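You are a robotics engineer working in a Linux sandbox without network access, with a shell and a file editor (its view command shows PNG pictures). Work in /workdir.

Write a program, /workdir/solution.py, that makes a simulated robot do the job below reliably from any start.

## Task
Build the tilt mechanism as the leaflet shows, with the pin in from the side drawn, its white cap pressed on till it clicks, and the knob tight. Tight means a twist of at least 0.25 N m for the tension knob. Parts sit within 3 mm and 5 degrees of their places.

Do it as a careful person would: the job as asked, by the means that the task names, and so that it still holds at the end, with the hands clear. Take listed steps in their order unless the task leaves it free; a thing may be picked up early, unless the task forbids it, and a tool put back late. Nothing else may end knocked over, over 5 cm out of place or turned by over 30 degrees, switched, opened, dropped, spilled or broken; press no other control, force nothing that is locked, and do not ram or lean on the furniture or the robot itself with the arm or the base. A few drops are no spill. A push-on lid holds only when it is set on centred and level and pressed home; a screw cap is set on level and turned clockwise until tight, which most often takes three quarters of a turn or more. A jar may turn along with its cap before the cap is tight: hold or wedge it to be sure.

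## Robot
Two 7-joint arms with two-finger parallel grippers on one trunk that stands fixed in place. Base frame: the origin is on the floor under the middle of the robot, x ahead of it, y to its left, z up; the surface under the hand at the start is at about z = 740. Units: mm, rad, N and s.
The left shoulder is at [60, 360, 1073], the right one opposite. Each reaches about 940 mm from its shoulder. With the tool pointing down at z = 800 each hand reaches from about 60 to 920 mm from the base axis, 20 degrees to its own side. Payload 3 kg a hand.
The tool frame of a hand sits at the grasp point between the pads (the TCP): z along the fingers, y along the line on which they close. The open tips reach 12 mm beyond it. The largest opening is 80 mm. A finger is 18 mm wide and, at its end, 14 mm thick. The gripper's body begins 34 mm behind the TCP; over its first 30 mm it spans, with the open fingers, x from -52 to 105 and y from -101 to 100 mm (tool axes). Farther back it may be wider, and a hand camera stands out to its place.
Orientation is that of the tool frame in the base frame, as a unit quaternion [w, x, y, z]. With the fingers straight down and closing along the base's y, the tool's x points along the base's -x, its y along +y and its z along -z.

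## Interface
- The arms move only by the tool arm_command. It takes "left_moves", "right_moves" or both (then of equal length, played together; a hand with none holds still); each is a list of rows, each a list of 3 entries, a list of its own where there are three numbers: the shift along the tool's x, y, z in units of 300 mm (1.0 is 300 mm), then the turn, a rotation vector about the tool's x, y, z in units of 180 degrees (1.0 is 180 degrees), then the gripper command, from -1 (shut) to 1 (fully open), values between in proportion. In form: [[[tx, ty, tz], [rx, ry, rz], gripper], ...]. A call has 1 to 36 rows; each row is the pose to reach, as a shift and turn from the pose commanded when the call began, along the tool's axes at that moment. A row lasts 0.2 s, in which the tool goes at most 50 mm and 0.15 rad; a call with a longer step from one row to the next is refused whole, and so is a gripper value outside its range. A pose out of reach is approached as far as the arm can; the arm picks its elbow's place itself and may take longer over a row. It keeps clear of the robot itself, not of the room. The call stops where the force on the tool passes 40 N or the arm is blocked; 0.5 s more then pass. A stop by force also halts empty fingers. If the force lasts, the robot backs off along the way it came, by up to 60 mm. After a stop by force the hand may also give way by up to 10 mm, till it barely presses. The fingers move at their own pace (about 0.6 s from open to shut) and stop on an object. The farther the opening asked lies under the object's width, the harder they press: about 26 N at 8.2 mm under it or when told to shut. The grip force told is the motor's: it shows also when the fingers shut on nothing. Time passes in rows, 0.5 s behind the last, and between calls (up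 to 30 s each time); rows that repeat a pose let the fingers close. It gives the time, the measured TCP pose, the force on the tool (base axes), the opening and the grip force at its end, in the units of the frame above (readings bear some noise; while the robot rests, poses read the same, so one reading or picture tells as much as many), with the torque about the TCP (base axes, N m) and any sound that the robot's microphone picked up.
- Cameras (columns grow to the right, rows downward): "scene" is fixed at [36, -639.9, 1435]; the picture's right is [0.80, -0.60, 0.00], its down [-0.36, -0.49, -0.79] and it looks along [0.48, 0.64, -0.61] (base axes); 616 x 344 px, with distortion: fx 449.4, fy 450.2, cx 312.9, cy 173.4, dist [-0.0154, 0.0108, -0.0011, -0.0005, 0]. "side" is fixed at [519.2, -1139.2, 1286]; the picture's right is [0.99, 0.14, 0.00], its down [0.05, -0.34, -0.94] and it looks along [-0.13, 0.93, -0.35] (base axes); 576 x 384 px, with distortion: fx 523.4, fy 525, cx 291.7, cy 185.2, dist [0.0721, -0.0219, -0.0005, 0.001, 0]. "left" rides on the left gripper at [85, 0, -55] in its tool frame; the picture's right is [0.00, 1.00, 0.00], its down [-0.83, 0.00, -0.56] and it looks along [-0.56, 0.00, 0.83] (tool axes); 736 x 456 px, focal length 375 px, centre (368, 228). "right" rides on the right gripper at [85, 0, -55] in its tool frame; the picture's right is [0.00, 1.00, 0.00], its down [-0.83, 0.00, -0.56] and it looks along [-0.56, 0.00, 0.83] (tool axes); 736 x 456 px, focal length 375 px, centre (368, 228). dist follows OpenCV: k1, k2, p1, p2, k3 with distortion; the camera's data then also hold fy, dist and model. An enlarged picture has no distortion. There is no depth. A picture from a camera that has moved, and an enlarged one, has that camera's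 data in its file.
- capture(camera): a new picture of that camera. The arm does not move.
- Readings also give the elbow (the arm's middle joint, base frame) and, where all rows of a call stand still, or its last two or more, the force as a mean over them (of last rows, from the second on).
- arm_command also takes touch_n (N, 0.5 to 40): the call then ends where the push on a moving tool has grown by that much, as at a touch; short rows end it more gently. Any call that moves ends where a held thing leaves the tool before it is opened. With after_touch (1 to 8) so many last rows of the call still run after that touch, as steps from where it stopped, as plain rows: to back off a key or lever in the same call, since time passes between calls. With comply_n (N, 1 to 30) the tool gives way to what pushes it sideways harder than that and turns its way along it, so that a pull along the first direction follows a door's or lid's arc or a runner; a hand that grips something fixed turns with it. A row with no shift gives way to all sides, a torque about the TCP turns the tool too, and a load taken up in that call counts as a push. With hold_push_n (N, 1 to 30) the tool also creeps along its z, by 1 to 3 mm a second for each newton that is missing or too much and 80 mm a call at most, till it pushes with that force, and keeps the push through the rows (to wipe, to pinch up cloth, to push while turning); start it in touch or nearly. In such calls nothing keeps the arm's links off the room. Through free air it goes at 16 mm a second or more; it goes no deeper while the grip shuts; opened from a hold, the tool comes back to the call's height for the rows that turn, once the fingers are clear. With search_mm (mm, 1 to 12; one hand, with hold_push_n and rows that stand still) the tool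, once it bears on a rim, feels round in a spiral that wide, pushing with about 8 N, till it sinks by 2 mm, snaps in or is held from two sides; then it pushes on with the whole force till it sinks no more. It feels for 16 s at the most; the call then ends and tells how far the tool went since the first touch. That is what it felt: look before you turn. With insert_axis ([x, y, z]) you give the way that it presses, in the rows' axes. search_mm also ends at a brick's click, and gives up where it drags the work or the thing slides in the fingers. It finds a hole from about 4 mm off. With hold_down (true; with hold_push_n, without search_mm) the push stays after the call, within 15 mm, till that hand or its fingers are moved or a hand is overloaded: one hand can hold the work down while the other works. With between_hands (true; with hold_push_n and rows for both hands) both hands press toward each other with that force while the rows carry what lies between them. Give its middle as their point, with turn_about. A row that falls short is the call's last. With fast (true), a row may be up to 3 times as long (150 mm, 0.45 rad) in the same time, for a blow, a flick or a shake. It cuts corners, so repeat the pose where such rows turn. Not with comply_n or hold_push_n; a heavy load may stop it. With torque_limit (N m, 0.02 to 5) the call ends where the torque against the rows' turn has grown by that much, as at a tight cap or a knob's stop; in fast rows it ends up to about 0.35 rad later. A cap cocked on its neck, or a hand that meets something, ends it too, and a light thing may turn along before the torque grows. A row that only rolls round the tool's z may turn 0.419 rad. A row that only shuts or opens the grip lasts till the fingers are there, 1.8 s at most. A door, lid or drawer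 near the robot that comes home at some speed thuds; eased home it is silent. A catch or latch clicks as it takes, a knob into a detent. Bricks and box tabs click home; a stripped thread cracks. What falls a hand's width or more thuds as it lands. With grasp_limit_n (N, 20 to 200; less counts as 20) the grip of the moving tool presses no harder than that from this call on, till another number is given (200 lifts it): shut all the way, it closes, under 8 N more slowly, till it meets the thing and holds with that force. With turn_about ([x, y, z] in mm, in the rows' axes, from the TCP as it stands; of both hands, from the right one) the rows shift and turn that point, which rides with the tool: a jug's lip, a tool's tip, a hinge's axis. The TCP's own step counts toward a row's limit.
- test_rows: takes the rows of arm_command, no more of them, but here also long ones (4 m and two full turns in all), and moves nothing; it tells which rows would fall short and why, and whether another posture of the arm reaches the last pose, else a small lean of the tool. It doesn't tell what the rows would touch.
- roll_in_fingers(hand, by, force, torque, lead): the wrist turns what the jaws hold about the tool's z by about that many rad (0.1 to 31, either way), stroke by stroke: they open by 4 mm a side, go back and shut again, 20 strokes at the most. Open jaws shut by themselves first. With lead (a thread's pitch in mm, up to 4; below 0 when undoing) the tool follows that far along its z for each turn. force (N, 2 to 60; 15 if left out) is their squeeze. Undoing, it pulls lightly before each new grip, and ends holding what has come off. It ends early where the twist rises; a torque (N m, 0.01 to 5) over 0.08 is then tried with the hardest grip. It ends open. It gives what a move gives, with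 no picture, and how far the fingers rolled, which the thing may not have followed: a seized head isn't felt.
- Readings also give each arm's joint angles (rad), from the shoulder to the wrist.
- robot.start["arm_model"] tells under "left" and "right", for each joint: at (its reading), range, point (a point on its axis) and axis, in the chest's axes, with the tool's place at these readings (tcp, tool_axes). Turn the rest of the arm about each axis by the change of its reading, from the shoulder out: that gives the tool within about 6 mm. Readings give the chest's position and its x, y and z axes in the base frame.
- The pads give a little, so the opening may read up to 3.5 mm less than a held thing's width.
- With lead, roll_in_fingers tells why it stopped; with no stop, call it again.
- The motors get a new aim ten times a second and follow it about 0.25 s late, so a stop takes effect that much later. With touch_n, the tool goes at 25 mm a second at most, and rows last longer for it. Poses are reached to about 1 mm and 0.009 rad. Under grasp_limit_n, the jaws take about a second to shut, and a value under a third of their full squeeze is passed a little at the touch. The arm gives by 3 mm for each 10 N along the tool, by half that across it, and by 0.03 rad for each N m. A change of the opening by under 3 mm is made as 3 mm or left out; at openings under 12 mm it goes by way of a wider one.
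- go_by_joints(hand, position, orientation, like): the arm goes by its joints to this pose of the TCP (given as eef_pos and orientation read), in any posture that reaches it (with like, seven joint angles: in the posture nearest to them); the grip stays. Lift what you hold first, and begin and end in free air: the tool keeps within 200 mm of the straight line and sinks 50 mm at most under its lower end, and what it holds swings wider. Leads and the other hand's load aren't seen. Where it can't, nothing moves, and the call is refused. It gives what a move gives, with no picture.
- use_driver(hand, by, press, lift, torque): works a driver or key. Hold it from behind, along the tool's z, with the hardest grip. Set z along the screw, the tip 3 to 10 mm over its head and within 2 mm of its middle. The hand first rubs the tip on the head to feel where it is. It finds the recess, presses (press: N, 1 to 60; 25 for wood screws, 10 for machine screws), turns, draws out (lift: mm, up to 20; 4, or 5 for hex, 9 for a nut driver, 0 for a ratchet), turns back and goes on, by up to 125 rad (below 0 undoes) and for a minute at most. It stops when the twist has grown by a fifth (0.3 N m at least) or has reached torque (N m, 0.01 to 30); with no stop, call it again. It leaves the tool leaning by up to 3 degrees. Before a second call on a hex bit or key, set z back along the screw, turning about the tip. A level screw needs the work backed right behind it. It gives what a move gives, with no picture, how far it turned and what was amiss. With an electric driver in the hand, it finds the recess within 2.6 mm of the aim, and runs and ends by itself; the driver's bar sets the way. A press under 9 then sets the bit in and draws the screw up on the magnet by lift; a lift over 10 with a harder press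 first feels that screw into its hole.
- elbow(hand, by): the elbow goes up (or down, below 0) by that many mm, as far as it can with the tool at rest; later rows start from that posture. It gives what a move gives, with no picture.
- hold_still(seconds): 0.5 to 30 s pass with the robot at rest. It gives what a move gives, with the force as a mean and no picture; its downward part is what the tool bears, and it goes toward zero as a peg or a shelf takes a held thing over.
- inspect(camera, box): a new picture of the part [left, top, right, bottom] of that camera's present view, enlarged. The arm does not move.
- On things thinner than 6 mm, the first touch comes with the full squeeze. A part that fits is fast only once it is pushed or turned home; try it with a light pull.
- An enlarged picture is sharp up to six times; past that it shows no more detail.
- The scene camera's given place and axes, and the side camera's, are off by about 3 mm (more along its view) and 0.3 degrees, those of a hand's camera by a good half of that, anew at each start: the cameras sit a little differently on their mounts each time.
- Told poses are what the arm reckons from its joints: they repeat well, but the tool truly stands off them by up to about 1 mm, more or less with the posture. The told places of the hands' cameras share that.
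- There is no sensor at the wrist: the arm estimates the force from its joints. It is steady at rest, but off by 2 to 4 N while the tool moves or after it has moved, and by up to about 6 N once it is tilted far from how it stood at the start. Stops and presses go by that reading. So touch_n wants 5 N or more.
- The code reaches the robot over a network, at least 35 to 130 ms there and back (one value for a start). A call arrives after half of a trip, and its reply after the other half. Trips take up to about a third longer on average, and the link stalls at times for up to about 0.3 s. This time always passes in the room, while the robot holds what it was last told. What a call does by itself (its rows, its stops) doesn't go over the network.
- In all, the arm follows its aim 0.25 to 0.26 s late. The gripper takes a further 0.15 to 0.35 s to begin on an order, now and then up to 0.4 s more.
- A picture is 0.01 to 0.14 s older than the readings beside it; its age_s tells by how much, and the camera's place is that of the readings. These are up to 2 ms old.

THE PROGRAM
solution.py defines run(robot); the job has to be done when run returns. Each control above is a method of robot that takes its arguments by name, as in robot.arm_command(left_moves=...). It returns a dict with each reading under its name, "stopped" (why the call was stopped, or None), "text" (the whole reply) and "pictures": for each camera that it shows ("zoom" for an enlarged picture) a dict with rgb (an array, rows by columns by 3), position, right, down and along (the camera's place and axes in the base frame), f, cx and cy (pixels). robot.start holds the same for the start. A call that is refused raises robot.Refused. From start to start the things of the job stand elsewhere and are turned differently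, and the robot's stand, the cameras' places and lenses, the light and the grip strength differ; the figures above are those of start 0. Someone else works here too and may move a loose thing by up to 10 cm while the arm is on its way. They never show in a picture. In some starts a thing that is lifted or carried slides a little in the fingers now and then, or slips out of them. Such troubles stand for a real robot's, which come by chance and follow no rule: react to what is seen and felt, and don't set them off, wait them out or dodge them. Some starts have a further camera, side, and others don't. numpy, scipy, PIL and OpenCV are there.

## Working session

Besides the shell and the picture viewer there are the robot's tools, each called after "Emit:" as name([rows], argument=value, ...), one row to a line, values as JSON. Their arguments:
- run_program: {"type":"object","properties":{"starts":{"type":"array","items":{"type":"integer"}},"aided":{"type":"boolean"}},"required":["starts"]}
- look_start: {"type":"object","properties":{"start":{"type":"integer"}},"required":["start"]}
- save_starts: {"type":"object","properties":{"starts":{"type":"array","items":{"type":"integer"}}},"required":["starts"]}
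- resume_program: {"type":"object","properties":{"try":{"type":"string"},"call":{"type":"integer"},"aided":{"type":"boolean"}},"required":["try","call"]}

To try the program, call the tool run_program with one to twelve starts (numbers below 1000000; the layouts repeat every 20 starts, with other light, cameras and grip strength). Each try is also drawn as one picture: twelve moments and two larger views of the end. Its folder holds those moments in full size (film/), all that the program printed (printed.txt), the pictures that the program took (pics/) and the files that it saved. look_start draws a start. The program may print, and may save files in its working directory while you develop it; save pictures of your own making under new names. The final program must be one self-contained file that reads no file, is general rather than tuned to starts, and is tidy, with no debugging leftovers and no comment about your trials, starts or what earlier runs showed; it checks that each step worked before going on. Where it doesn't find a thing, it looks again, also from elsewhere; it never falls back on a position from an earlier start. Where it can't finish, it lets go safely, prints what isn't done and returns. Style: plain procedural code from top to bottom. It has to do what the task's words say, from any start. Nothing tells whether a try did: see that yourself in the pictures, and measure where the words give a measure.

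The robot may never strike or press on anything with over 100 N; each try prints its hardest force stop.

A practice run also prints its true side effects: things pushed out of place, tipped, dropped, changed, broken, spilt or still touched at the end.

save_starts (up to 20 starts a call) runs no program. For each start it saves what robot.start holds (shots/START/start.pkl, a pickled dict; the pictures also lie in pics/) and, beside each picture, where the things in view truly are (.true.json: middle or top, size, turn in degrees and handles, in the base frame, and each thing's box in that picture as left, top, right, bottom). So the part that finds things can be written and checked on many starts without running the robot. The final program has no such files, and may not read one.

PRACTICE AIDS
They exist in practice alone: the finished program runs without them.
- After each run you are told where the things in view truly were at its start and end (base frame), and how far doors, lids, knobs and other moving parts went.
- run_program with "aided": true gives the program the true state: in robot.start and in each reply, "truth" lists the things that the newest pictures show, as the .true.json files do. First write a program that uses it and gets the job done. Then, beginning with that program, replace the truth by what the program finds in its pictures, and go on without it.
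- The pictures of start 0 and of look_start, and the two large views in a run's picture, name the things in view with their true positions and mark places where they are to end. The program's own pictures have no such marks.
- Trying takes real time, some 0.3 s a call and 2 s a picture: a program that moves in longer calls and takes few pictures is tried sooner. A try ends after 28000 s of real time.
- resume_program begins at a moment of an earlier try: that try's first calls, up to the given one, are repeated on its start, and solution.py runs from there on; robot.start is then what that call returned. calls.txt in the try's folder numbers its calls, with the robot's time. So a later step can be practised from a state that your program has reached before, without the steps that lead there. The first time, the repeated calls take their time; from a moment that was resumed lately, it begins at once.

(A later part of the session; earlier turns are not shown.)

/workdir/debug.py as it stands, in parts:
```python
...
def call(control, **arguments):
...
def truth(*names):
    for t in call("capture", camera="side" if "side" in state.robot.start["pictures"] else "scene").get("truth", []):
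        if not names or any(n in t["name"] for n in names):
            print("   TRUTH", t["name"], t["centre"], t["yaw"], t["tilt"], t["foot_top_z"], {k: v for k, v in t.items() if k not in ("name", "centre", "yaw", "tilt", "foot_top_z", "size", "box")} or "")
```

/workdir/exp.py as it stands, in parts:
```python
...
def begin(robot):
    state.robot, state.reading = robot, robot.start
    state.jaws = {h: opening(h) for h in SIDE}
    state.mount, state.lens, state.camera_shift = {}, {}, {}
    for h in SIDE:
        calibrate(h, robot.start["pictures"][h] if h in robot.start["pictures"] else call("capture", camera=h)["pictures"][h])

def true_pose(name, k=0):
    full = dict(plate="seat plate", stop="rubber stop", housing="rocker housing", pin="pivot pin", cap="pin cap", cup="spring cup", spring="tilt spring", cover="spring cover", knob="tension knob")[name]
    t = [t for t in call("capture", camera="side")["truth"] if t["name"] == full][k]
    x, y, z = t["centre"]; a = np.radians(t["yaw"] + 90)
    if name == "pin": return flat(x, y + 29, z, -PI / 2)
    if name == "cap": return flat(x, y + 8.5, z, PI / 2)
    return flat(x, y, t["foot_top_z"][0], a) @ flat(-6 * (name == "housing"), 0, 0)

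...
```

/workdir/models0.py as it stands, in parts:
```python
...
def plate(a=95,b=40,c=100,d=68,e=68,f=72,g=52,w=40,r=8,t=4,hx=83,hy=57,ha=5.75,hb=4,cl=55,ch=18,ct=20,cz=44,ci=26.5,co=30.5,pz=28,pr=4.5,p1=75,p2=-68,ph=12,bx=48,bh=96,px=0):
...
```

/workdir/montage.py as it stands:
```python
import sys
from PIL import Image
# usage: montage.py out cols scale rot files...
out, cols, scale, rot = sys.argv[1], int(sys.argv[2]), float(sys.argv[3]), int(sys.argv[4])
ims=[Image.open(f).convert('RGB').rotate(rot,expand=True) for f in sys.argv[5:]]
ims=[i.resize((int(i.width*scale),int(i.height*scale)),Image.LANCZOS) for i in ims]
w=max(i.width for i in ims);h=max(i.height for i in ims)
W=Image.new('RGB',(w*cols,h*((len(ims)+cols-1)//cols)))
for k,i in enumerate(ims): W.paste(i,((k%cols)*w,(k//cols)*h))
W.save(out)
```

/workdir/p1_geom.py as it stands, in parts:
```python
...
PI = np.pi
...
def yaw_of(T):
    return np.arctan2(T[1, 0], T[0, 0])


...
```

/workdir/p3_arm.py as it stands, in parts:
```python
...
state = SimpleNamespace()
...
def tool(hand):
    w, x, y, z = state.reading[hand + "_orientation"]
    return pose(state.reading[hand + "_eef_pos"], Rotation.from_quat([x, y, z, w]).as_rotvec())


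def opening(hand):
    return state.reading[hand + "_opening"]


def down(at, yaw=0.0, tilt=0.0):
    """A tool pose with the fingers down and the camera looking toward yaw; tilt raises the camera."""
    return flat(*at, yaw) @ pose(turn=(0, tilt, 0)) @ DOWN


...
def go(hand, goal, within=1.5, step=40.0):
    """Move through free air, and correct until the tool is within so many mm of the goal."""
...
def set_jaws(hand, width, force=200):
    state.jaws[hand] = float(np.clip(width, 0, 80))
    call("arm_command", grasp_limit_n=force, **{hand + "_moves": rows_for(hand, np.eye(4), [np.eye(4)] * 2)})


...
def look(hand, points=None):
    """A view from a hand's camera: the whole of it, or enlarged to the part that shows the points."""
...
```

```bash
cd /workdir/runs/014_start3; grep -v "^      \[" printed.txt | cut -c1-200; grep "touch_n\|grasp_limit" printed.txt | sed 's/E \[.*\] q \[[^]]*\]//' | cut -c1-200; python ../../montage.py /tmp/m.png 5 0.4 0 fit_00[3-9]*.jpg fit_0[12]*.jpg film/11*
```

```text
   fit 001 other share 0.75 at [642.3   96.6  774.76] yaw 90.7 moved [-1.79 -0.02  0.02 -0.08  0.01  0.04]
   fit 002 other share 0.72 at [642.84  13.76 779.6 ] yaw -90.6 moved [ 0.41 -1.04  0.81  0.01  0.   -0.  ]
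   TRUTH seat plate [639.0, 51.0, 791.0] -89.0 0 [743.0, 839.0] 
   TRUTH rocker housing [645.0, 51.0, 787.0] -90.0 0 [757.0, 817.0] 
   TRUTH pivot pin [639.0, 53.0, 770.0] 1.0 90 [760.0, 781.0] 
   TRUTH pin cap [640.0, 12.0, 770.0] -180.0 90 [760.0, 781.0] 
   fit 003 cup share 0.93 at [ 594.15 -131.36  740.63] yaw 0.0 moved [ 0.15  0.64  0.63 -0.02 -0.02 -0.  ]
held cup [ 0.06 -1.31 14.58 -0.47  3.11 -0.01]
   fit 004 cup share 0.92 at [ 593.52 -131.53  870.23] yaw -0.0 moved [-0.4   1.03 -0.01 -0.1  -0.09 -0.  ]
in hand cup [ 0.13 -0.21 14.58] change [ 0.09  1.13  0.    0.12 -0.05  0.  ]
   fit 005 plate share 0.73 at [638.21  51.33 743.84] yaw 0.7 moved [-0.79  0.34  0.84  0.02 -0.05 -0.28]
   fit 006 cup share 0.91 at [688.33  52.37 858.96] yaw -0.5 moved [ 0.07 -0.19 -0.37  0.05  0.05  0.  ]
in hand cup [ 0.13 -0.41 14.94] change [-0.02 -0.22  0.37 -0.06  0.03 -0.  ]
None
part in plate [49.79 -0.2  49.08 -0.01 -0.   -0.01]
   fit 007 plate share 0.74 at [638.25  51.5  744.03] yaw 0.7 moved [ 0.05  0.17  0.19  0.05 -0.1  -0.03]
   fit 008 cup share 0.95 at [688.13  51.95 785.76] yaw 0.7 moved [-0.01 -0.09  0.1  -0.04  0.09  0.  ]
seated cup [49.99 -0.09 41.6  -0.    0.    0.  ]
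   TRUTH seat plate [639.0, 51.0, 791.0] -89.0 0 [743.0, 839.0] 
   TRUTH spring cup [689.0, 52.0, 790.0] -74.0 0 [785.0, 796.0] 
   TRUTH tilt spring [688.0, -101.0, 760.0] 147.0 0 [740.0, 780.0] 
   TRUTH spring cover [718.0, -166.0, 753.0] 88.0 0 [740.0, 767.0] 
   fit 009 spring share 0.65 at [ 688.81 -100.53  738.03] yaw 0.0 moved [ 0.81  0.47 -1.97 -0.02 -0.35  0.  ]
held spring [ 0.1  -0.28 34.17 -0.46  3.1  -0.  ]
   fit 010 spring share 0.59 at [ 689.35 -100.73  870.3 ] yaw -0.0 moved [ 1.36  0.5   1.37  0.33 -2.51 -0.  ]
in hand spring [-1.34 -0.19 32.8 ] change [ 0.05  0.32 -1.34  0.4  -2.48  0.01]
   fit 011 plate share 0.75 at [638.51  51.09 743.86] yaw 0.7 moved [ 0.25 -0.41 -0.17 -0.03  0.07  0.  ]
   fit 012 spring share 0.57 at [687.51  51.26 860.25] yaw 0.5 moved [ 0.1  -0.52 -0.52  0.16  0.06  0.  ]
in hand spring [-1.31 -0.72 33.32] change [ 0.02 -0.63  0.52 -0.17  0.01 -0.01]
stopped in row 12 (right hand): the force on the tool changed by as much as was asked; the commanded pose now lies on the row's line, as far along as the tool got
part in plate [50.48  1.27 49.62  0.    0.   -0.  ]
   fit 013 plate share 0.71 at [638.41  51.49 744.34] yaw 0.7 moved [-0.1   0.4   0.48  0.04 -0.07  0.03]
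   fit 014 spring share 0.61 at [688.28  51.56 786.72] yaw 0.7 moved [-0.02 -0.48 -2.25 -0.19  0.62  0.  ]
seated spring [49.98 -0.48 42.25 -0.    0.01  0.  ]
   TRUTH seat plate [639.0, 51.0, 791.0] -89.0 0 [743.0, 839.0] 
   TRUTH spring cup [688.0, 52.0, 790.0] -74.0 0 [785.0, 796.0] 
   TRUTH tilt spring [688.0, 51.0, 808.0] 156.0 0 [788.0, 828.0] 
   TRUTH spring cover [718.0, -166.0, 753.0] 88.0 0 [740.0, 767.0] 
   fit 015 cover share 0.91 at [ 717.71 -165.43  740.9 ] yaw -0.0 moved [-0.29  0.57  0.9   0.02 -0.09 -0.  ]
held cover [ 0.71  0.18 22.1   0.48 -3.1   0.  ]
   fit 016 cover share 0.91 at [ 717.57 -165.78  871.44] yaw 0.0 moved [ 0.36 -0.14  0.24  0.1   0.08  0.  ]
in hand cover [ 0.41 -0.06 21.86] change [-0.32 -0.29 -0.24 -0.12  0.05  0.  ]
   fit 017 plate share 0.76 at [638.44  51.22 743.95] yaw 0.7 moved [ 0.02 -0.27 -0.39 -0.11  0.12  0.01]
   fit 018 cover share 0.94 at [688.13  51.41 860.13] yaw -0.5 moved [-0.33 -0.69 -1.   -0.07  0.06  0.  ]
in hand cover [ 0.94 -0.62 22.87] change [ 0.5  -0.54  1.01  0.04  0.08 -0.  ]
stopped in row 9 (right hand): the force on the tool changed by as much as was asked; the commanded pose now lies on the row's line, as far along as the tool got
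part in plate [49.96 -0.45 60.16 -0.    0.   -0.01]
   fit 019 plate share 0.71 at [638.38  51.28 744.05] yaw 0.7 moved [-0.05  0.06  0.1   0.05 -0.15 -0.01]
   fit 020 cover share 0.88 at [688.52  52.   805.  ] yaw 0.7 moved [ 0.34  0.13  1.3   0.15  0.16 -0.  ]
seated cover [50.34  0.13 60.8   0.    0.   -0.  ]
   TRUTH seat plate [639.0, 51.0, 791.0] -89.0 0 [743.0, 839.0] 
   TRUTH spring cup [688.0, 52.0, 790.0] -74.0 0 [785.0, 796.0] 
   TRUTH tilt spring [688.0, 51.0, 808.0] 156.0 0 [788.0, 828.0] 
   TRUTH spring cover [689.0, 52.0, 817.0] 89.0 0 [804.0, 831.0] 
   fit 021 knob share 0.72 at [ 585.02 -238.97  740.68] yaw 100.9 moved [ 0.03 -0.03  0.68 -0.06 -0.07 -0.06]
held knob [ 0.43  0.01 23.72 -1.57 -2.72  0.01]
   fit 022 knob share 0.71 at [ 584.79 -239.19  871.61] yaw 100.9 moved [-0.06  0.03  0.43  0.02  0.2   0.01]
in hand knob [ 0.48 -0.03 23.29] change [ 0.    0.03 -0.43  0.17  0.11 -0.01]
   fit 023 plate share 0.73 at [638.25  51.42 743.99] yaw 0.7 moved [-0.13  0.14 -0.05 -0.06  0.07  0.  ]
   fit 024 knob share 0.72 at [686.49  51.91 859.26] yaw 77.0 moved [-0.29  0.25 -0.26  0.04 -0.1  -0.07]
in hand knob [ 0.84 -0.15 23.54] change [ 0.37 -0.16  0.25 -0.1  -0.01  0.07]
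stopped in row 3 (right hand): the force on the tool changed by as much as was asked; the commanded pose now lies on the row's line, as far along as the tool got
part in plate [50.46  0.47 94.57  0.01  0.    1.34]
   TRUTH spring cup [688.0, 52.0, 790.0] -74.0 0 [785.0, 796.0] 
   TRUTH tilt spring [688.0, 52.0, 808.0] 156.0 0 [788.0, 828.0] 
   TRUTH spring cover [689.0, 53.0, 817.0] 89.0 0 [804.0, 831.0] 
   TRUTH tension knob [689.0, 52.0, 852.0] -13.0 0 [838.0, 866.0] 
      [3 t=197.1] r n=2 [640.4  14.4 779.8] F [  2.1 -26.1  -2.3] M [-0.34  0.13  0.01] o 30.0 g 0.1  {'grasp_limit_n': 200} 
      [4 t=198.3] l n=2 [644.7 100.1 774.8] F [ 1.4 18.3  0.4] M [ 0.36 -0.04 -0.45] o 29.5 g 0.0  {'grasp_limit_n': 200} 
      [26 t=222.3] r n=2 [ 593.8 -129.9  755.2] F [ 0.7  1.7 -3. ] M [-0.32 -0.15  0.  ] o 60.2 g 0.2  {'touch_n': 10} 
      [27 t=223.7] r n=2 [ 593.8 -129.9  755.2] F [ 0.6  1.7 -2.7] M [-0.29 -0.2  -0.01] o 43.2 g 0.0  {'grasp_limit_n': 200} 
      [28 t=225.3] r n=2 [ 593.8 -130.   755.2] F [ 0.8  1.7 -2.8] M [-0.26 -0.2  -0.02] o 39.2 g 20.4  {'grasp_limit_n': 20} 
      [39 t=235.7] r n=10 [687.9  52.3 807.9] F [ 1.6  0.2 -1. ] M [-0.28  0.04 -0.08] o 39.2 g 21.4  {'touch_n': 8} 
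      [40 t=237.1] r n=2 [688.5  52.1 808. ] F [ 1.4  0.5 -1.8] M [-0.2   0.14  0.  ] o 50.2 g 0.2  {'grasp_limit_n': 200} 
      [55 t=249.1] r n=2 [ 688.8 -100.1  772.2] F [ 0.6  0.1 -1.7] M [-0.14  0.01 -0.09] o 50.2 g 0.1  {'touch_n': 10} 
      [56 t=250.3] r n=2 [ 688.8 -100.1  772.2] F [ 0.7  0.  -1.6] M [-0.13  0.04 -0.11] o 35.2 g 0.1  {'grasp_limit_n': 200} 
      [57 t=251.9] r n=2 [ 688.8 -100.1  772.2] F [ 0.8 -0.1 -1.6] M [-0.12  0.03 -0.1 ] o 31.2 g 20.8  {'grasp_limit_n': 20} 
      [69 t=263.7] r n=12 [689.   53.6 826.9] F [ 0.1  0.7 -2. ] M [-0.22 -0.08 -0.17] o 31.2 g 20.6  {'touch_n': 8} stopped in row 12 (right hand): the force on the tool changed by as much as was ask
      [70 t=264.9] r n=2 [688.4  52.6 826.9] F [ 0.3  0.5 -1.6] M [-0.22 -0.04 -0.07] o 42.2 g 0.0  {'grasp_limit_n': 200} 
      [85 t=276.8] r n=2 [ 718.4 -165.4  763.3] F [ 0.  -0.1 -1.6] M [-0.07 -0.05  0.02] o 66.2 g 0.0  {'touch_n': 10} 
      [86 t=278.2] r n=2 [ 718.4 -165.3  763.1] F [ 0.1 -0.1 -1.9] M [-0.09 -0.02 -0.03] o 49.2 g 0.0  {'grasp_limit_n': 200} 
      [87 t=279.6] r n=2 [ 718.4 -165.4  763. ] F [ 0.1 -0.1 -2. ] M [-0.1  -0.02 -0.03] o 44.8 g 20.2  {'grasp_limit_n': 20} 
      [98 t=290.1] r n=9 [689.1  52.4 827. ] F [ 1.1  0.8 -1.2] M [-0.22 -0.1  -0.06] o 44.8 g 20.6  {'touch_n': 8} stopped in row 9 (right hand): the force on the tool changed by as much as was asked
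      [99 t=291.2] r n=2 [689.1  52.4 826.9] F [ 1.   0.8 -1.4] M [-0.22 -0.07 -0.06] o 55.8 g 0.0  {'grasp_limit_n': 200} 
      [115 t=305.7] r n=2 [ 585.3 -238.7  764.5] F [ 1.1  2.5 -2.7] M [-0.38  0.07 -0.12] o 65.8 g 0.0  {'touch_n': 10} 
      [116 t=307.3] r n=2 [ 585.2 -238.7  764.5] F [ 1.   2.6 -2.7] M [-0.39  0.07 -0.11] o 48.8 g 0.0  {'grasp_limit_n': 200} 
      [117 t=308.9] r n=2 [ 585.2 -238.7  764.4] F [ 0.9  2.5 -2.7] M [-0.38  0.06 -0.11] o 45.5 g 17.3  {'grasp_limit_n': 20} 
      [118 t=310.4] r n=2 [ 585.2 -238.7  764.4] F [ 1.   2.6 -2.6] M [-0.38  0.07 -0.11] o 45.2 g 34.1  {'grasp_limit_n': 200} 
      [129 t=320.0] r n=3 [689.2  52.9 862.2] F [ 1.   0.8 -0.2] M [-0.32 -0.06  0.03] o 45.2 g 33.5  {'touch_n': 8} stopped in row 3 (right hand): the force on the tool changed by as much as was aske
```

View /tmp/m.png

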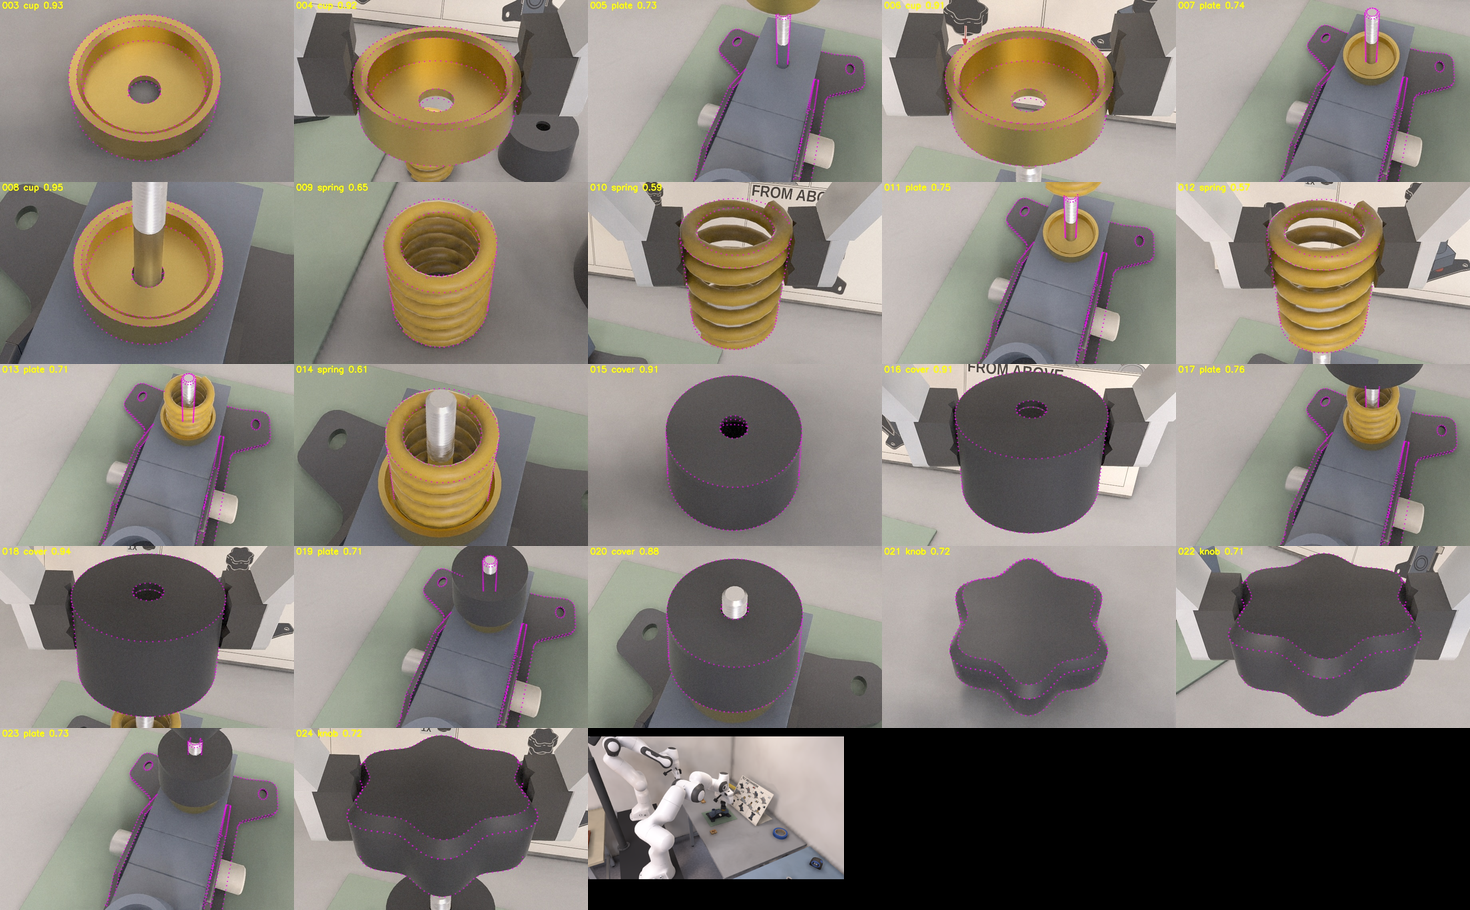

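```bash
cd /workdir
cat > body.py <<'E'

def run(robot):
    begin(robot)
    state.jaws = dict(left=30, right=0)
    r = call("roll_in_fingers", hand="right", by=6.28, force=20, torque=0.35, lead=1.25)
    print(r["text"]); print(r.keys())
    truth("knob", "cover", "spring", "plate")
    look("right")
    for k in range(3):
        r = call("roll_in_fingers", hand="right", by=15, force=20, torque=0.35, lead=1.25)
        truth("knob", "cover", "spring", "plate")
    look("right")
E
cat p1_geom.py p2_parts.py p3_arm.py exp.py body.py debug.py > solution.py; tail -1 runs/014_start3/calls.txt
```

```text
333 320.0 s capture
```

Emit:
resume_program(try="014_start3", call=333, aided=true)

```text
start 3: the program ran to its end; ended at 504 s after 12 calls; force stops 0; side effects: none; picture: runs/015_start3/film.png
truly, at the start (base frame, mm): seat plate middle [585.0, 72.0, 791.0], turned -1.0 degrees; rubber stop middle [474.0, 87.0, 745.0], turned -68.0 degrees; rubber stop middle [499.0, 256.0, 745.0], turned 161.0 degrees; rocker housing middle [713.0, 360.0, 770.0], turned -150.0 degrees; pivot pin middle [594.0, 352.0, 770.0], turned 0.0 degrees; spring cup middle [594.0, -132.0, 745.0], turned -74.0 degrees; tilt spring middle [688.0, -101.0, 760.0], turned 147.0 degrees; spring cover middle [718.0, -166.0, 753.0], turned 88.0 degrees; pin cap middle [507.0, -140.0, 769.0], turned 180.0 degrees; tension knob middle [585.0, -239.0, 754.0], turned 11.0 degrees
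truly, at the end (base frame, mm): seat plate middle [639.0, 51.0, 791.0], turned -89.0 degrees; rubber stop middle [573.0, 50.0, 752.0], turned 162.0 degrees; rocker housing middle [644.0, 51.0, 787.0], turned -90.0 degrees; pivot pin middle [639.0, 53.0, 770.0], turned 0.0 degrees; spring cup middle [688.0, 52.0, 790.0], turned -74.0 degrees; tilt spring middle [688.0, 51.0, 808.0], turned 156.0 degrees; spring cover middle [689.0, 52.0, 817.0], turned 89.0 degrees; pin cap middle [640.0, 12.0, 770.0], turned -180.0 degrees; tension knob middle [689.0, 52.0, 845.0], turned 140.0 degrees; leaflet middle [932.0, -4.0, 873.0], turned -85.0 degrees
_pos', 'right_orientation', 'right_force', 'right_mean force', 'right_torque', 'right_opening', 'right_finger_force', 'right_joint angles', 'right_elbow', 'chest position', 'chest axes', 'fingers rolled', 'strokes', 'truth', 'pictures'])
   TRUTH seat plate [639.0, 51.0, 791.0] -89.0 0 [743.0, 839.0] 
   TRUTH spring cup [689.0, 52.0, 790.0] -74.0 0 [785.0, 796.0] 
   TRUTH tilt spring [688.0, 52.0, 808.0] 156.0 0 [788.0, 828.0] 
   TRUTH spring cover [689.0, 53.0, 817.0] 89.0 0 [804.0, 831.0] 
   TRUTH tension knob [689.0, 52.0, 850.0] -13.0 0 [836.0, 864.0] 
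      [6 t=421.5] r n=0 [688.8  52.9 858.1] F [ 1.2 -0.8 -2. ] M [ 0.01  0.01 -0.14] o 69.5 g 0.1 E [ 322. -217. 1205.] q [ 0.44  0.9   0.2   1.26 -0.21  0.99 -0.31] {'hand': 'right', 'by': 15, 'force': 20, 'torque': 0.35, 'lead': 1.25} fingers rolled: 14.992 | strokes: 7
   TRUTH seat plate [639.0, 51.0, 791.0] -89.0 0 [743.0, 839.0] 
   TRUTH spring cup [689.0, 52.0, 790.0] -74.0 0 [785.0, 796.0] 
   TRUTH tilt spring [688.0, 52.0, 808.0] 156.0 0 [788.0, 828.0] 
   TRUTH spring cover [689.0, 53.0, 817.0] 89.0 0 [804.0, 831.0] 
   TRUTH tension knob [689.0, 52.0, 847.0] -153.0 0 [833.0, 861.0] 
      [8 t=489.2] r n=0 [688.6  52.3 855.8] F [ 1.4  0.9 -1.7] M [-0.24 -0.03 -0.09] o 68.5 g 0.1 E [ 325. -221. 1203.] q [ 0.42  0.91  0.24  1.25 -0.23  1.   -0.48] {'hand': 'right', 'by': 15, 'force': 20, 'torque': 0.35, 'lead': 1.25} fingers rolled: 12.654 | strokes: 7 | stopped: the twist at the wrist rose to the torque asked for
   TRUTH seat plate [639.0, 51.0, 791.0] -89.0 0 [743.0, 839.0] 
   TRUTH spring cup [688.0, 52.0, 790.0] -74.0 0 [785.0, 796.0] 
   TRUTH tilt spring [688.0, 51.0, 808.0] 156.0 0 [788.0, 828.0] 
   TRUTH spring cover [689.0, 52.0, 817.0] 89.0 0 [804.0, 831.0] 
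   TRUTH tension knob [689.0, 52.0, 845.0] 157.0 0 [831.0, 859.0] 
      [10 t=504.2] r n=0 [688.6  52.3 855.5] F [ 0.4 -1.  -1. ] M [-0.11 -0.05 -0.07] o 69.5 g 0.1 E [ 323. -216. 1203.] q [ 0.45  0.91  0.19  1.25 -0.18  1.01 -0.22] {'hand': 'right', 'by': 15, 'force': 20, 'torque': 0.35, 'lead': 1.25} fingers rolled: 0.175 | strokes: 2 | stopped: the twist at the wrist rose to the torque asked for
   TRUTH seat plate [639.0, 51.0, 791.0] -89.0 0 [743.0, 839.0] 
   TRUTH spring cup [688.0, 52.0, 790.0] -74.0 0 [785.0, 796.0] 
   TRUTH tilt spring [688.0, 51.0, 808.0] 156.0 0 [788.0, 828.0] 
   TRUTH spring cover [689.0, 52.0, 817.0] 89.0 0 [804.0, 831.0] 
   TRUTH tension knob [689.0, 52.0, 845.0] 140.0 0 [831.0, 859.0]
```

```bash
cd /workdir/runs/015_start3; cut -c1-260 printed.txt | head -40; python ../../montage.py /tmp/m.png 2 1 180 $(ls pics/*right.png | tail -2)
```

```text
   fit 001 other share 0.75 at [ 381.09  419.05 1000.09] yaw 179.8 moved [-1.19 -0.64 -0.3  -0.03 -0.03  0.06]
   fit 002 other share 0.68 at [688.82  51.13 862.07] yaw -162.5 moved [ 0.96 -1.44  0.13  0.02 -0.03 -0.02]
      [3 t=351.1] r n=0 [688.7  52.5 861.6] F [ 0.3  0.3 -2.5] M [-0.08 -0.05 -0.07] o 68.5 g 0.2 E [ 313. -205. 1209.] q [ 0.53  0.89  0.08  1.26 -0.09  0.99  0.33] {'hand': 'right', 'by': 6.28, 'force': 20, 'torque': 0.35, 'lead': 1.25} fingers rolled: 6.283
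time_s: 351.1
left_eef_pos: [379.9, 419.7, 999.8]
left_orientation: [-0.001, 0.001, 1.0, 0.001]
left_force: [-1.9, 2.3, -2.0]
left_mean force: [-1.91, 2.31, -1.93]
left_torque: [-0.21, -0.09, -0.19]
left_opening: 30.0
left_finger_force: 0.0
left_joint angles: [0.0, -0.628, -0.197, 2.85, -0.148, 0.916, -0.072]
left_elbow: [-59.9, 375.9, 1376.3]
right_eef_pos: [688.7, 52.5, 861.6]
right_orientation: [0.003, -0.15, 0.989, -0.006]
right_force: [0.3, 0.3, -2.5]
right_mean force: [0.24, 0.46, -2.56]
right_torque: [-0.08, -0.05, -0.07]
right_opening: 68.5
right_finger_force: 0.2
right_joint angles: [0.529, 0.888, 0.079, 1.262, -0.089, 0.995, 0.328]
right_elbow: [313.0, -205.0, 1209.0]
chest position: [0.0, 0.0, 1073.0]
chest axes: [[1.0, 0.0, 0.0], [0.0, 1.0, 0.0], [0.0, 0.0, 1.0]]
fingers rolled: 6.283
strokes: 4
dict_keys(['stopped', 'text', 'time_s', 'left_eef_pos', 'left_orientation', 'left_force', 'left_mean force', 'left_torque', 'left_opening', 'left_finger_force', 'left_joint angles', 'left_elbow', 'right_eef_pos', 'right_orientation', 'right_force', 'right_mean
   TRUTH seat plate [639.0, 51.0, 791.0] -89.0 0 [743.0, 839.0] 
   TRUTH spring cup [689.0, 52.0, 790.0] -74.0 0 [785.0, 796.0] 
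   TRUTH tilt spring [688.0, 52.0, 808.0] 156.0 0 [788.0, 828.0] 
   TRUTH spring cover [689.0, 53.0, 817.0] 89.0 0 [804.0, 831.0] 
   TRUTH tension knob [689.0, 52.0, 850.0] -13.0 0 [836.0, 864.0] 
      [6 t=421.5] r n=0 [688.8  52.9 858.1] F [ 1.2 -0.8 -2. ] M [ 0.01  0.01 -0.14] o 69.5 g 0.1 E [ 322. -217. 1205.] q [ 0.44  0.9   0.2   1.26 -0.21  0.99 -0.31] {'hand': 'right', 'by': 15, 'force': 20, 'torque': 0.35, 'lead': 1.25} fingers rolled: 14.992 
   TRUTH seat plate [639.0, 51.0, 791.0] -89.0 0 [743.0, 839.0] 
   TRUTH spring cup [689.0, 52.0, 790.0] -74.0 0 [785.0, 796.0] 
   TRUTH tilt spring [688.0, 52.0, 808.0] 156.0 0 [788.0, 828.0] 
   TRUTH spring cover [689.0, 53.0, 817.0] 89.0 0 [804.0, 831.0] 
   TRUTH tension knob [689.0, 52.0, 847.0] -153.0 0 [833.0, 861.0] 
      [8 t=489.2] r n=0 [688.6  52.3 855.8] F [ 1.4  0.9 -1.7] M [-0.24 -0.03 -0.09] o 68.5 g 0.1 E [ 325. -221. 1203.] q [ 0.42  0.91  0.24  1.25 -0.23  1.   -0.48] {'hand': 'right', 'by': 15, 'force': 20, 'torque': 0.35, 'lead': 1.25} fingers rolled: 12.654 
   TRUTH seat plate [639.0, 51.0, 791.0] -89.0 0 [743.0, 839.0] 
```

View /tmp/m.png

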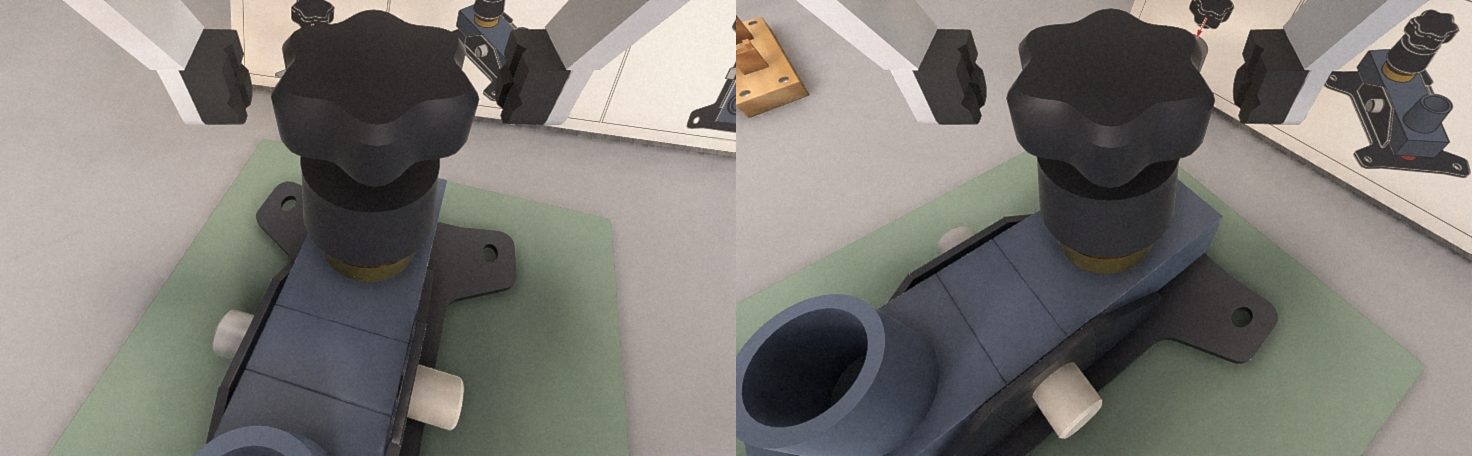

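```bash
cd /workdir
cat > body.py <<'E'

def run(robot):
    begin(robot)
    state.jaws = dict(left=30, right=68)
    K = true_pose("knob")
    now = np.arctan2(-tool("right")[0, 1], tool("right")[1, 1])
    k = round((now - yaw_of(K)) / (PI / 3))
    go("right", down(tool("right")[:3, 3], yaw_of(K) + k * PI / 3))
    set_jaws("right", 50); set_jaws("right", 0, 20); set_jaws("right", 0)
    for i in range(24):
        call("arm_command", right_moves=[[[0, 0, 0], [0, 0, 0.06 / PI], -1]] * 3)
        T = tool("right")
        t = {t["name"]: t for t in call("capture", camera="right")["truth"]}
        print(i, "yaw %.1f" % np.degrees(np.arctan2(-T[0, 1], T[1, 1])), "Mz", state.reading["right_torque"][2], t["tension knob"]["yaw"], t["seat plate"]["yaw"], t["seat plate"]["centre"])
E
cat p1_geom.py p2_parts.py p3_arm.py exp.py body.py debug.py > solution.py; tail -7 runs/015_start3/calls.txt
```

```text
339 421.5 s roll_in_fingers
340 421.6 s capture
341 489.2 s roll_in_fingers
342 489.3 s capture
343 504.2 s roll_in_fingers
344 504.3 s capture
345 504.4 s capture
```

Emit:
resume_program(try="015_start3", call=341, aided=true)

```text
start 3: the program ran to its end; ended at 525 s after 55 calls; force stops 0; side effects: tm knob is still touched; picture: runs/016_start3/film.png
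truly, at the start (base frame, mm): seat plate middle [585.0, 72.0, 791.0], turned -1.0 degrees; rubber stop middle [474.0, 87.0, 745.0], turned -68.0 degrees; rubber stop middle [499.0, 256.0, 745.0], turned 161.0 degrees; rocker housing middle [713.0, 360.0, 770.0], turned -150.0 degrees; pivot pin middle [594.0, 352.0, 770.0], turned 0.0 degrees; spring cup middle [594.0, -132.0, 745.0], turned -74.0 degrees; tilt spring middle [688.0, -101.0, 760.0], turned 147.0 degrees; spring cover middle [718.0, -166.0, 753.0], turned 88.0 degrees; pin cap middle [507.0, -140.0, 769.0], turned 180.0 degrees; tension knob middle [585.0, -239.0, 754.0], turned 11.0 degrees
truly, at the end (base frame, mm): seat plate middle [644.0, 76.0, 791.0], turned -120.0 degrees; rubber stop middle [587.0, 110.0, 752.0], turned 131.0 degrees; rocker housing middle [649.0, 74.0, 787.0], turned -121.0 degrees; pivot pin middle [645.0, 78.0, 770.0], turned -31.0 degrees; spring cup middle [687.0, 52.0, 790.0], turned -105.0 degrees; tilt spring middle [686.0, 52.0, 808.0], turned 125.0 degrees; spring cover middle [688.0, 52.0, 817.0], turned 57.0 degrees; pin cap middle [625.0, 43.0, 770.0], turned 149.0 degrees; tension knob middle [687.0, 51.0, 845.0], turned 77.0 degrees; leaflet middle [932.0, -4.0, 873.0], turned -85.0 degrees
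yaw 23.4 Mz 0.2 114.0 -95.0 [638.0, 56.0, 791.0]
      [34 t=512.2] r n=3 [688.   52.  856.2] F [-2.4 -0.4 -0.1] M [ 0.17 -0.1   0.48] o 45.2 g 35.3 E [ 316. -207. 1206.] q [ 0.51  0.9   0.1   1.26 -0.09  0.99  0.29]  
13 yaw 19.5 Mz 0.48 110.0 -97.0 [638.0, 57.0, 791.0]
      [36 t=513.7] r n=3 [688.3  51.9 856.2] F [-2.2 -1.3  0.6] M [-0.88  0.41  0.57] o 45.2 g 34.4 E [ 315. -206. 1206.] q [ 0.52  0.9   0.09  1.26 -0.08  0.99  0.33]  
14 yaw 16.6 Mz 0.57 108.0 -98.0 [638.0, 58.0, 791.0]
      [38 t=515.0] r n=3 [688.2  51.8 856.2] F [-5.6 -5.9  2.5] M [0.22 0.04 0.08] o 45.5 g 34.5 E [ 315. -205. 1206.] q [ 0.53  0.9   0.08  1.26 -0.07  0.99  0.39]  
15 yaw 12.9 Mz 0.08 104.0 -100.0 [639.0, 60.0, 791.0]
      [40 t=516.2] r n=3 [688.   51.9 856.2] F [-3.4 -4.  -0.4] M [ 0.49 -0.26  0.46] o 45.5 g 34.9 E [ 314. -204. 1206.] q [ 0.53  0.9   0.07  1.26 -0.07  0.99  0.44]  
16 yaw 9.6 Mz 0.46 101.0 -102.0 [639.0, 62.0, 791.0]
      [42 t=517.5] r n=3 [688.1  51.8 856.2] F [ 0.3 -1.1 -0.9] M [-0.78  0.25  0.37] o 45.5 g 34.4 E [ 312. -202. 1208.] q [ 0.54  0.89  0.06  1.27 -0.06  0.98  0.51]  
17 yaw 5.8 Mz 0.37 97.0 -104.0 [639.0, 63.0, 791.0]
      [44 t=518.8] r n=3 [687.9  51.8 856.2] F [-1.8  0.4 -2. ] M [ 0.7  -0.2   0.58] o 45.5 g 34.7 E [ 312. -201. 1207.] q [ 0.55  0.89  0.04  1.26 -0.04  0.99  0.56]  
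18 yaw 2.4 Mz 0.58 94.0 -107.0 [640.0, 65.0, 791.0]
      [46 t=520.0] r n=3 [688.2  52.2 856.1] F [-2.   0.2 -1.3] M [ 0.19 -0.44  0.35] o 45.5 g 34.4 E [ 312. -200. 1206.] q [ 0.56  0.9   0.04  1.26 -0.04  0.99  0.61]  
19 yaw -0.7 Mz 0.35 91.0 -109.0 [640.0, 68.0, 791.0]
      [48 t=521.3] r n=3 [687.4  52.5 855.8] F [-2.5 -0.3 -1.4] M [ 0.42 -0.55  0.47] o 45.5 g 35.3 E [ 311. -199. 1206.] q [ 0.56  0.9   0.03  1.26 -0.02  0.99  0.67]  
20 yaw -4.6 Mz 0.47 87.0 -112.0 [641.0, 71.0, 791.0]
      [50 t=522.6] r n=3 [687.2  52.  855.8] F [-1.6  1.3 -2.4] M [-0.36  0.15  0.28] o 45.5 g 34.8 E [ 310. -198. 1207.] q [ 0.57  0.89  0.02  1.26 -0.01  0.99  0.73]  
21 yaw -7.9 Mz 0.28 84.0 -115.0 [642.0, 73.0, 791.0]
      [52 t=523.8] r n=3 [687.5  52.3 855.8] F [-8.2 -2.4  0. ] M [-0.02 -0.36  0.39] o 45.5 g 34.7 E [ 309. -197. 1207.] q [ 0.58  0.89  0.    1.26 -0.01  0.99  0.78]  
22 yaw -10.9 Mz 0.39 81.0 -117.0 [643.0, 75.0, 791.0]
      [54 t=525.1] r n=3 [687.7  51.5 856. ] F [-9.2 -3.3  1.6] M [-0.26 -0.22  0.29] o 45.5 g 35.2 E [ 309. -196. 1207.] q [ 0.58  0.89 -0.01  1.26  0.    0.99  0.83]  
23 yaw -14.7 Mz 0.29 77.0 -120.0 [644.0, 76.0, 791.0]
```

```bash
cd /workdir/runs/016_start3; grep -v "^   " printed.txt; grep "^      \[" printed.txt | head -8 | cut -c1-150
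```

```text
0 yaw 64.2 Mz -0.05 154.0 -90.0 [639.0, 51.0, 791.0]
1 yaw 60.7 Mz 0.32 151.0 -90.0 [638.0, 51.0, 791.0]
2 yaw 57.2 Mz 0.41 147.0 -90.0 [639.0, 51.0, 791.0]
3 yaw 53.9 Mz -0.04 144.0 -90.0 [639.0, 51.0, 791.0]
4 yaw 50.3 Mz 0.4 140.0 -91.0 [638.0, 51.0, 791.0]
5 yaw 46.8 Mz -0.07 137.0 -91.0 [639.0, 52.0, 791.0]
6 yaw 43.4 Mz 0.12 134.0 -92.0 [639.0, 52.0, 791.0]
7 yaw 40.2 Mz 0.01 131.0 -92.0 [639.0, 53.0, 791.0]
8 yaw 36.8 Mz 0.46 127.0 -92.0 [639.0, 53.0, 791.0]
9 yaw 33.7 Mz 0.37 124.0 -93.0 [639.0, 53.0, 791.0]
10 yaw 30.4 Mz 0.7 121.0 -93.0 [638.0, 53.0, 791.0]
11 yaw 26.5 Mz 0.6 117.0 -94.0 [638.0, 55.0, 791.0]
12 yaw 23.4 Mz 0.2 114.0 -95.0 [638.0, 56.0, 791.0]
13 yaw 19.5 Mz 0.48 110.0 -97.0 [638.0, 57.0, 791.0]
14 yaw 16.6 Mz 0.57 108.0 -98.0 [638.0, 58.0, 791.0]
15 yaw 12.9 Mz 0.08 104.0 -100.0 [639.0, 60.0, 791.0]
16 yaw 9.6 Mz 0.46 101.0 -102.0 [639.0, 62.0, 791.0]
17 yaw 5.8 Mz 0.37 97.0 -104.0 [639.0, 63.0, 791.0]
18 yaw 2.4 Mz 0.58 94.0 -107.0 [640.0, 65.0, 791.0]
19 yaw -0.7 Mz 0.35 91.0 -109.0 [640.0, 68.0, 791.0]
20 yaw -4.6 Mz 0.47 87.0 -112.0 [641.0, 71.0, 791.0]
21 yaw -7.9 Mz 0.28 84.0 -115.0 [642.0, 73.0, 791.0]
22 yaw -10.9 Mz 0.39 81.0 -117.0 [643.0, 75.0, 791.0]
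23 yaw -14.7 Mz 0.29 77.0 -120.0 [644.0, 76.0, 791.0]
      [4 t=490.5] r n=1 [688.7  52.2 855.8] F [ 1.5  1.  -2.5] M [-0.11 -0.01 -0.04] o 68.5 g 0.0 E [ 326. -222. 1204.] q [ 0.41  0.91  0.24  1.26 -0.
      [5 t=492.0] r n=2 [688.7  52.4 856.2] F [ 1.8  1.1 -2.4] M [-0.24  0.   -0.08] o 49.5 g 0.1 E [ 325. -222. 1204.] q [ 0.41  0.91  0.24  1.26 -0.
      [6 t=493.6] r n=2 [688.9  52.3 856.2] F [ 3.6  1.7 -2.8] M [-0.27  0.45 -0.2 ] o 45.5 g 21.0 E [ 325. -222. 1204.] q [ 0.41  0.91  0.24  1.26 -0
      [7 t=494.5] r n=2 [688.8  52.3 856.2] F [-2.2 -1.5  0.4] M [-0.2   0.07  0.14] o 45.2 g 33.9 E [ 325. -222. 1204.] q [ 0.41  0.91  0.24  1.26 -0
      [8 t=495.7] r n=3 [688.7  52.  856.2] F [ 4.8  3.6 -3.2] M [-0.19  0.07 -0.05] o 45.2 g 34.0 E [ 325. -221. 1204.] q [ 0.42  0.91  0.23  1.26 -0
      [10 t=497.0] r n=3 [688.4  51.8 856.2] F [-2.9 -1.7 -1.8] M [-0.22 -0.22  0.32] o 45.2 g 34.3 E [ 324. -220. 1204.] q [ 0.43  0.91  0.22  1.26 -
      [12 t=498.2] r n=3 [688.5  51.9 856.2] F [-0.4 -4.7 -1.5] M [0.3  0.74 0.41] o 45.2 g 34.5 E [ 324. -218. 1204.] q [ 0.43  0.91  0.21  1.25 -0.2
      [14 t=499.5] r n=3 [688.6  52.1 856.2] F [ 4.8 -1.6 -4.2] M [ 0.14  0.49 -0.04] o 45.2 g 34.0 E [ 323. -218. 1204.] q [ 0.44  0.91  0.2   1.26 -
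```

```bash
cd /workdir && cat > body.py <<'E'

def run(robot):
    begin(robot)
    state.jaws = dict(left=30, right=68)
    K = true_pose("knob")
    now = np.arctan2(-tool("right")[0, 1], tool("right")[1, 1])
    k = round((now - yaw_of(K)) / (PI / 3))
    go("right", down(tool("right")[:3, 3], yaw_of(K) + k * PI / 3))
    base = np.mean([call("hold_still", seconds=0.5)["right_torque"][2] for _ in range(3)])
    set_jaws("right", 50); set_jaws("right", 0, 20); set_jaws("right", 0)
    for i in range(14):
        call("arm_command", right_moves=[[[0, 0, 0], [0, 0, a / PI], -1] for a in (0, 0, 0.05, 0.1, 0.15, 0.15)], hold_push_n=22)
        T = tool("right")
        M = [call("capture", camera="right") and 0][:0] + [call("hold_still", seconds=0.5)["right_torque"][2] - base for _ in range(6)]
        t = {t["name"]: t for t in call("capture", camera="right")["truth"]}
        print(i, "yaw %.1f" % np.degrees(np.arctan2(-T[0, 1], T[1, 1])), "Mz", np.array(M), np.mean(M).round(2), state.reading["right_mean force"], t["tension knob"]["yaw"], t["seat plate"]["yaw"], t["tension knob"]["yaw"] - t["seat plate"]["yaw"], t["tension knob"]["centre"])
E
cat p1_geom.py p2_parts.py p3_arm.py exp.py body.py debug.py > solution.py
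```

```text
(no output)
```

Emit:
resume_program(try="015_start3", call=341, aided=true)

```text
start 3: the program ran to its end; ended at 616 s after 136 calls; force stops 0; side effects: tm knob is still touched; picture: runs/017_start3/film.png
truly, at the start (base frame, mm): seat plate middle [585.0, 72.0, 791.0], turned -1.0 degrees; rubber stop middle [474.0, 87.0, 745.0], turned -68.0 degrees; rubber stop middle [499.0, 256.0, 745.0], turned 161.0 degrees; rocker housing middle [713.0, 360.0, 770.0], turned -150.0 degrees; pivot pin middle [594.0, 352.0, 770.0], turned 0.0 degrees; spring cup middle [594.0, -132.0, 745.0], turned -74.0 degrees; tilt spring middle [688.0, -101.0, 760.0], turned 147.0 degrees; spring cover middle [718.0, -166.0, 753.0], turned 88.0 degrees; pin cap middle [507.0, -140.0, 769.0], turned 180.0 degrees; tension knob middle [585.0, -239.0, 754.0], turned 11.0 degrees
truly, at the end (base frame, mm): seat plate middle [639.0, 70.0, 791.0], turned -103.0 degrees; rubber stop middle [574.0, 85.0, 752.0], turned 148.0 degrees; rocker housing middle [644.0, 69.0, 787.0], turned -104.0 degrees; pivot pin middle [639.0, 71.0, 770.0], turned -13.0 degrees; spring cup middle [686.0, 58.0, 790.0], turned -89.0 degrees; tilt spring middle [686.0, 58.0, 808.0], turned 141.0 degrees; spring cover middle [687.0, 59.0, 817.0], turned 73.0 degrees; pin cap middle [630.0, 32.0, 770.0], turned 167.0 degrees; tension knob middle [687.0, 58.0, 844.0], turned 55.0 degrees; leaflet middle [932.0, -4.0, 873.0], turned -85.0 degrees
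0.94  0.98 -0.24  0.67] 0.42 [-5.55, -4.2, 19.98] 107.0 -90.0 197.0 [689.0, 52.0, 845.0]
      [65 t=550.8] r n=6 [690.3  52.7 853.3] F [-10.9 -11.4  25. ] M [ 0.06 -0.37  0.36] o 45.5 g 34.6 E [ 314. -202. 1204.] q [ 0.54  0.9   0.06  1.26 -0.06  0.98  0.45] {'hold_push_n': 22} 
6 yaw 8.9 Mz [0.35 0.5  1.05 1.24 0.7  0.64] 0.74 [-6.09, -5.41, 23.02] 99.0 -90.0 189.0 [689.0, 52.0, 845.0]
      [74 t=559.2] r n=6 [690.5  52.6 853.3] F [-3.9 -4.5 20.1] M [ 0.76 -0.38  1.37] o 45.5 g 34.6 E [ 313. -200. 1203.] q [ 0.56  0.91  0.04  1.25 -0.04  0.98  0.58] {'hold_push_n': 22} 
7 yaw 0.8 Mz [1.43 0.31 0.2  1.22 0.05 0.99] 0.7 [-4.01, -4.11, 22.71] 91.0 -90.0 181.0 [689.0, 52.0, 844.0]
      [83 t=567.7] r n=6 [691.   52.4 852.9] F [ 1.2 -2.9 17.9] M [ 0.09 -0.13  1.72] o 45.8 g 35.1 E [ 311. -197. 1203.] q [ 0.57  0.9   0.01  1.25 -0.02  0.98  0.72] {'hold_push_n': 22} 
8 yaw -7.5 Mz [1.08 1.   0.8  0.61 0.57 0.92] 0.83 [-2.61, -3.75, 21.85] 84.0 -90.0 174.0 [689.0, 52.0, 844.0]
      [92 t=576.2] r n=6 [691.6  52.  853.1] F [-2.5 -6.1 25. ] M [-0.56  0.09  1.73] o 46.5 g 34.3 E [ 310. -194. 1203.] q [ 0.59  0.91 -0.02  1.25  0.01  0.98  0.85] {'hold_push_n': 22} 
9 yaw -15.7 Mz [1.43 0.8  0.74 1.25 0.69 1.01] 0.98 [1.71, -3.98, 22.52] 78.0 -90.0 168.0 [689.0, 52.0, 844.0]
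      [101 t=584.6] r n=6 [693.5  50.8 852.9] F [ 4.5 -3.6 19.1] M [-0.33 -0.28  1.69] o 48.5 g 35.1 E [ 308. -192. 1203.] q [ 0.61  0.91 -0.04  1.25  0.03  0.97  0.99] {'hold_push_n': 22} 
10 yaw -24.6 Mz [1.25 0.7  0.64 1.04 0.41 0.63] 0.78 [0.28, -5.08, 20.56] 76.0 -90.0 166.0 [689.0, 52.0, 844.0]
      [110 t=593.0] r n=6 [692.   52.6 852.3] F [-2.9 -6.2 22.5] M [ 0.79 -1.01  1.24] o 49.0 g 34.6 E [ 305. -189. 1206.] q [ 0.63  0.9  -0.07  1.28  0.06  0.94  1.13] {'hold_push_n': 22} 
11 yaw -33.2 Mz [1.07 0.94 0.91 0.63 0.68 0.65] 0.81 [-2.51, -5.33, 23.31] 69.0 -95.0 164.0 [688.0, 55.0, 844.0]
      [119 t=601.3] r n=6 [691.7  54.2 852.6] F [ 3.2 -2.3 17.4] M [ 0.53 -1.09  1.23] o 49.5 g 34.6 E [ 302. -185. 1206.] q [ 0.65  0.9  -0.1   1.28  0.09  0.94  1.28] {'hold_push_n': 22} 
12 yaw -42.2 Mz [1.07 1.   0.85 0.83 0.72 0.68] 0.86 [1.11, -2.19, 20.61] 61.0 -99.0 160.0 [688.0, 57.0, 844.0]
      [128 t=609.9] r n=6 [691.4  54.2 852.6] F [-8.5 -6.4 23.2] M [ 0.2  -0.86  1.26] o 50.0 g 35.4 E [ 300. -183. 1205.] q [ 0.67  0.9  -0.12  1.28  0.11  0.94  1.41] {'hold_push_n': 22} 
13 yaw -50.6 Mz [0.85 0.97 0.76 0.81 0.58 0.66] 0.77 [-1.79, -1.51, 21.13] 55.0 -103.0 158.0 [687.0, 58.0, 844.0]
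```

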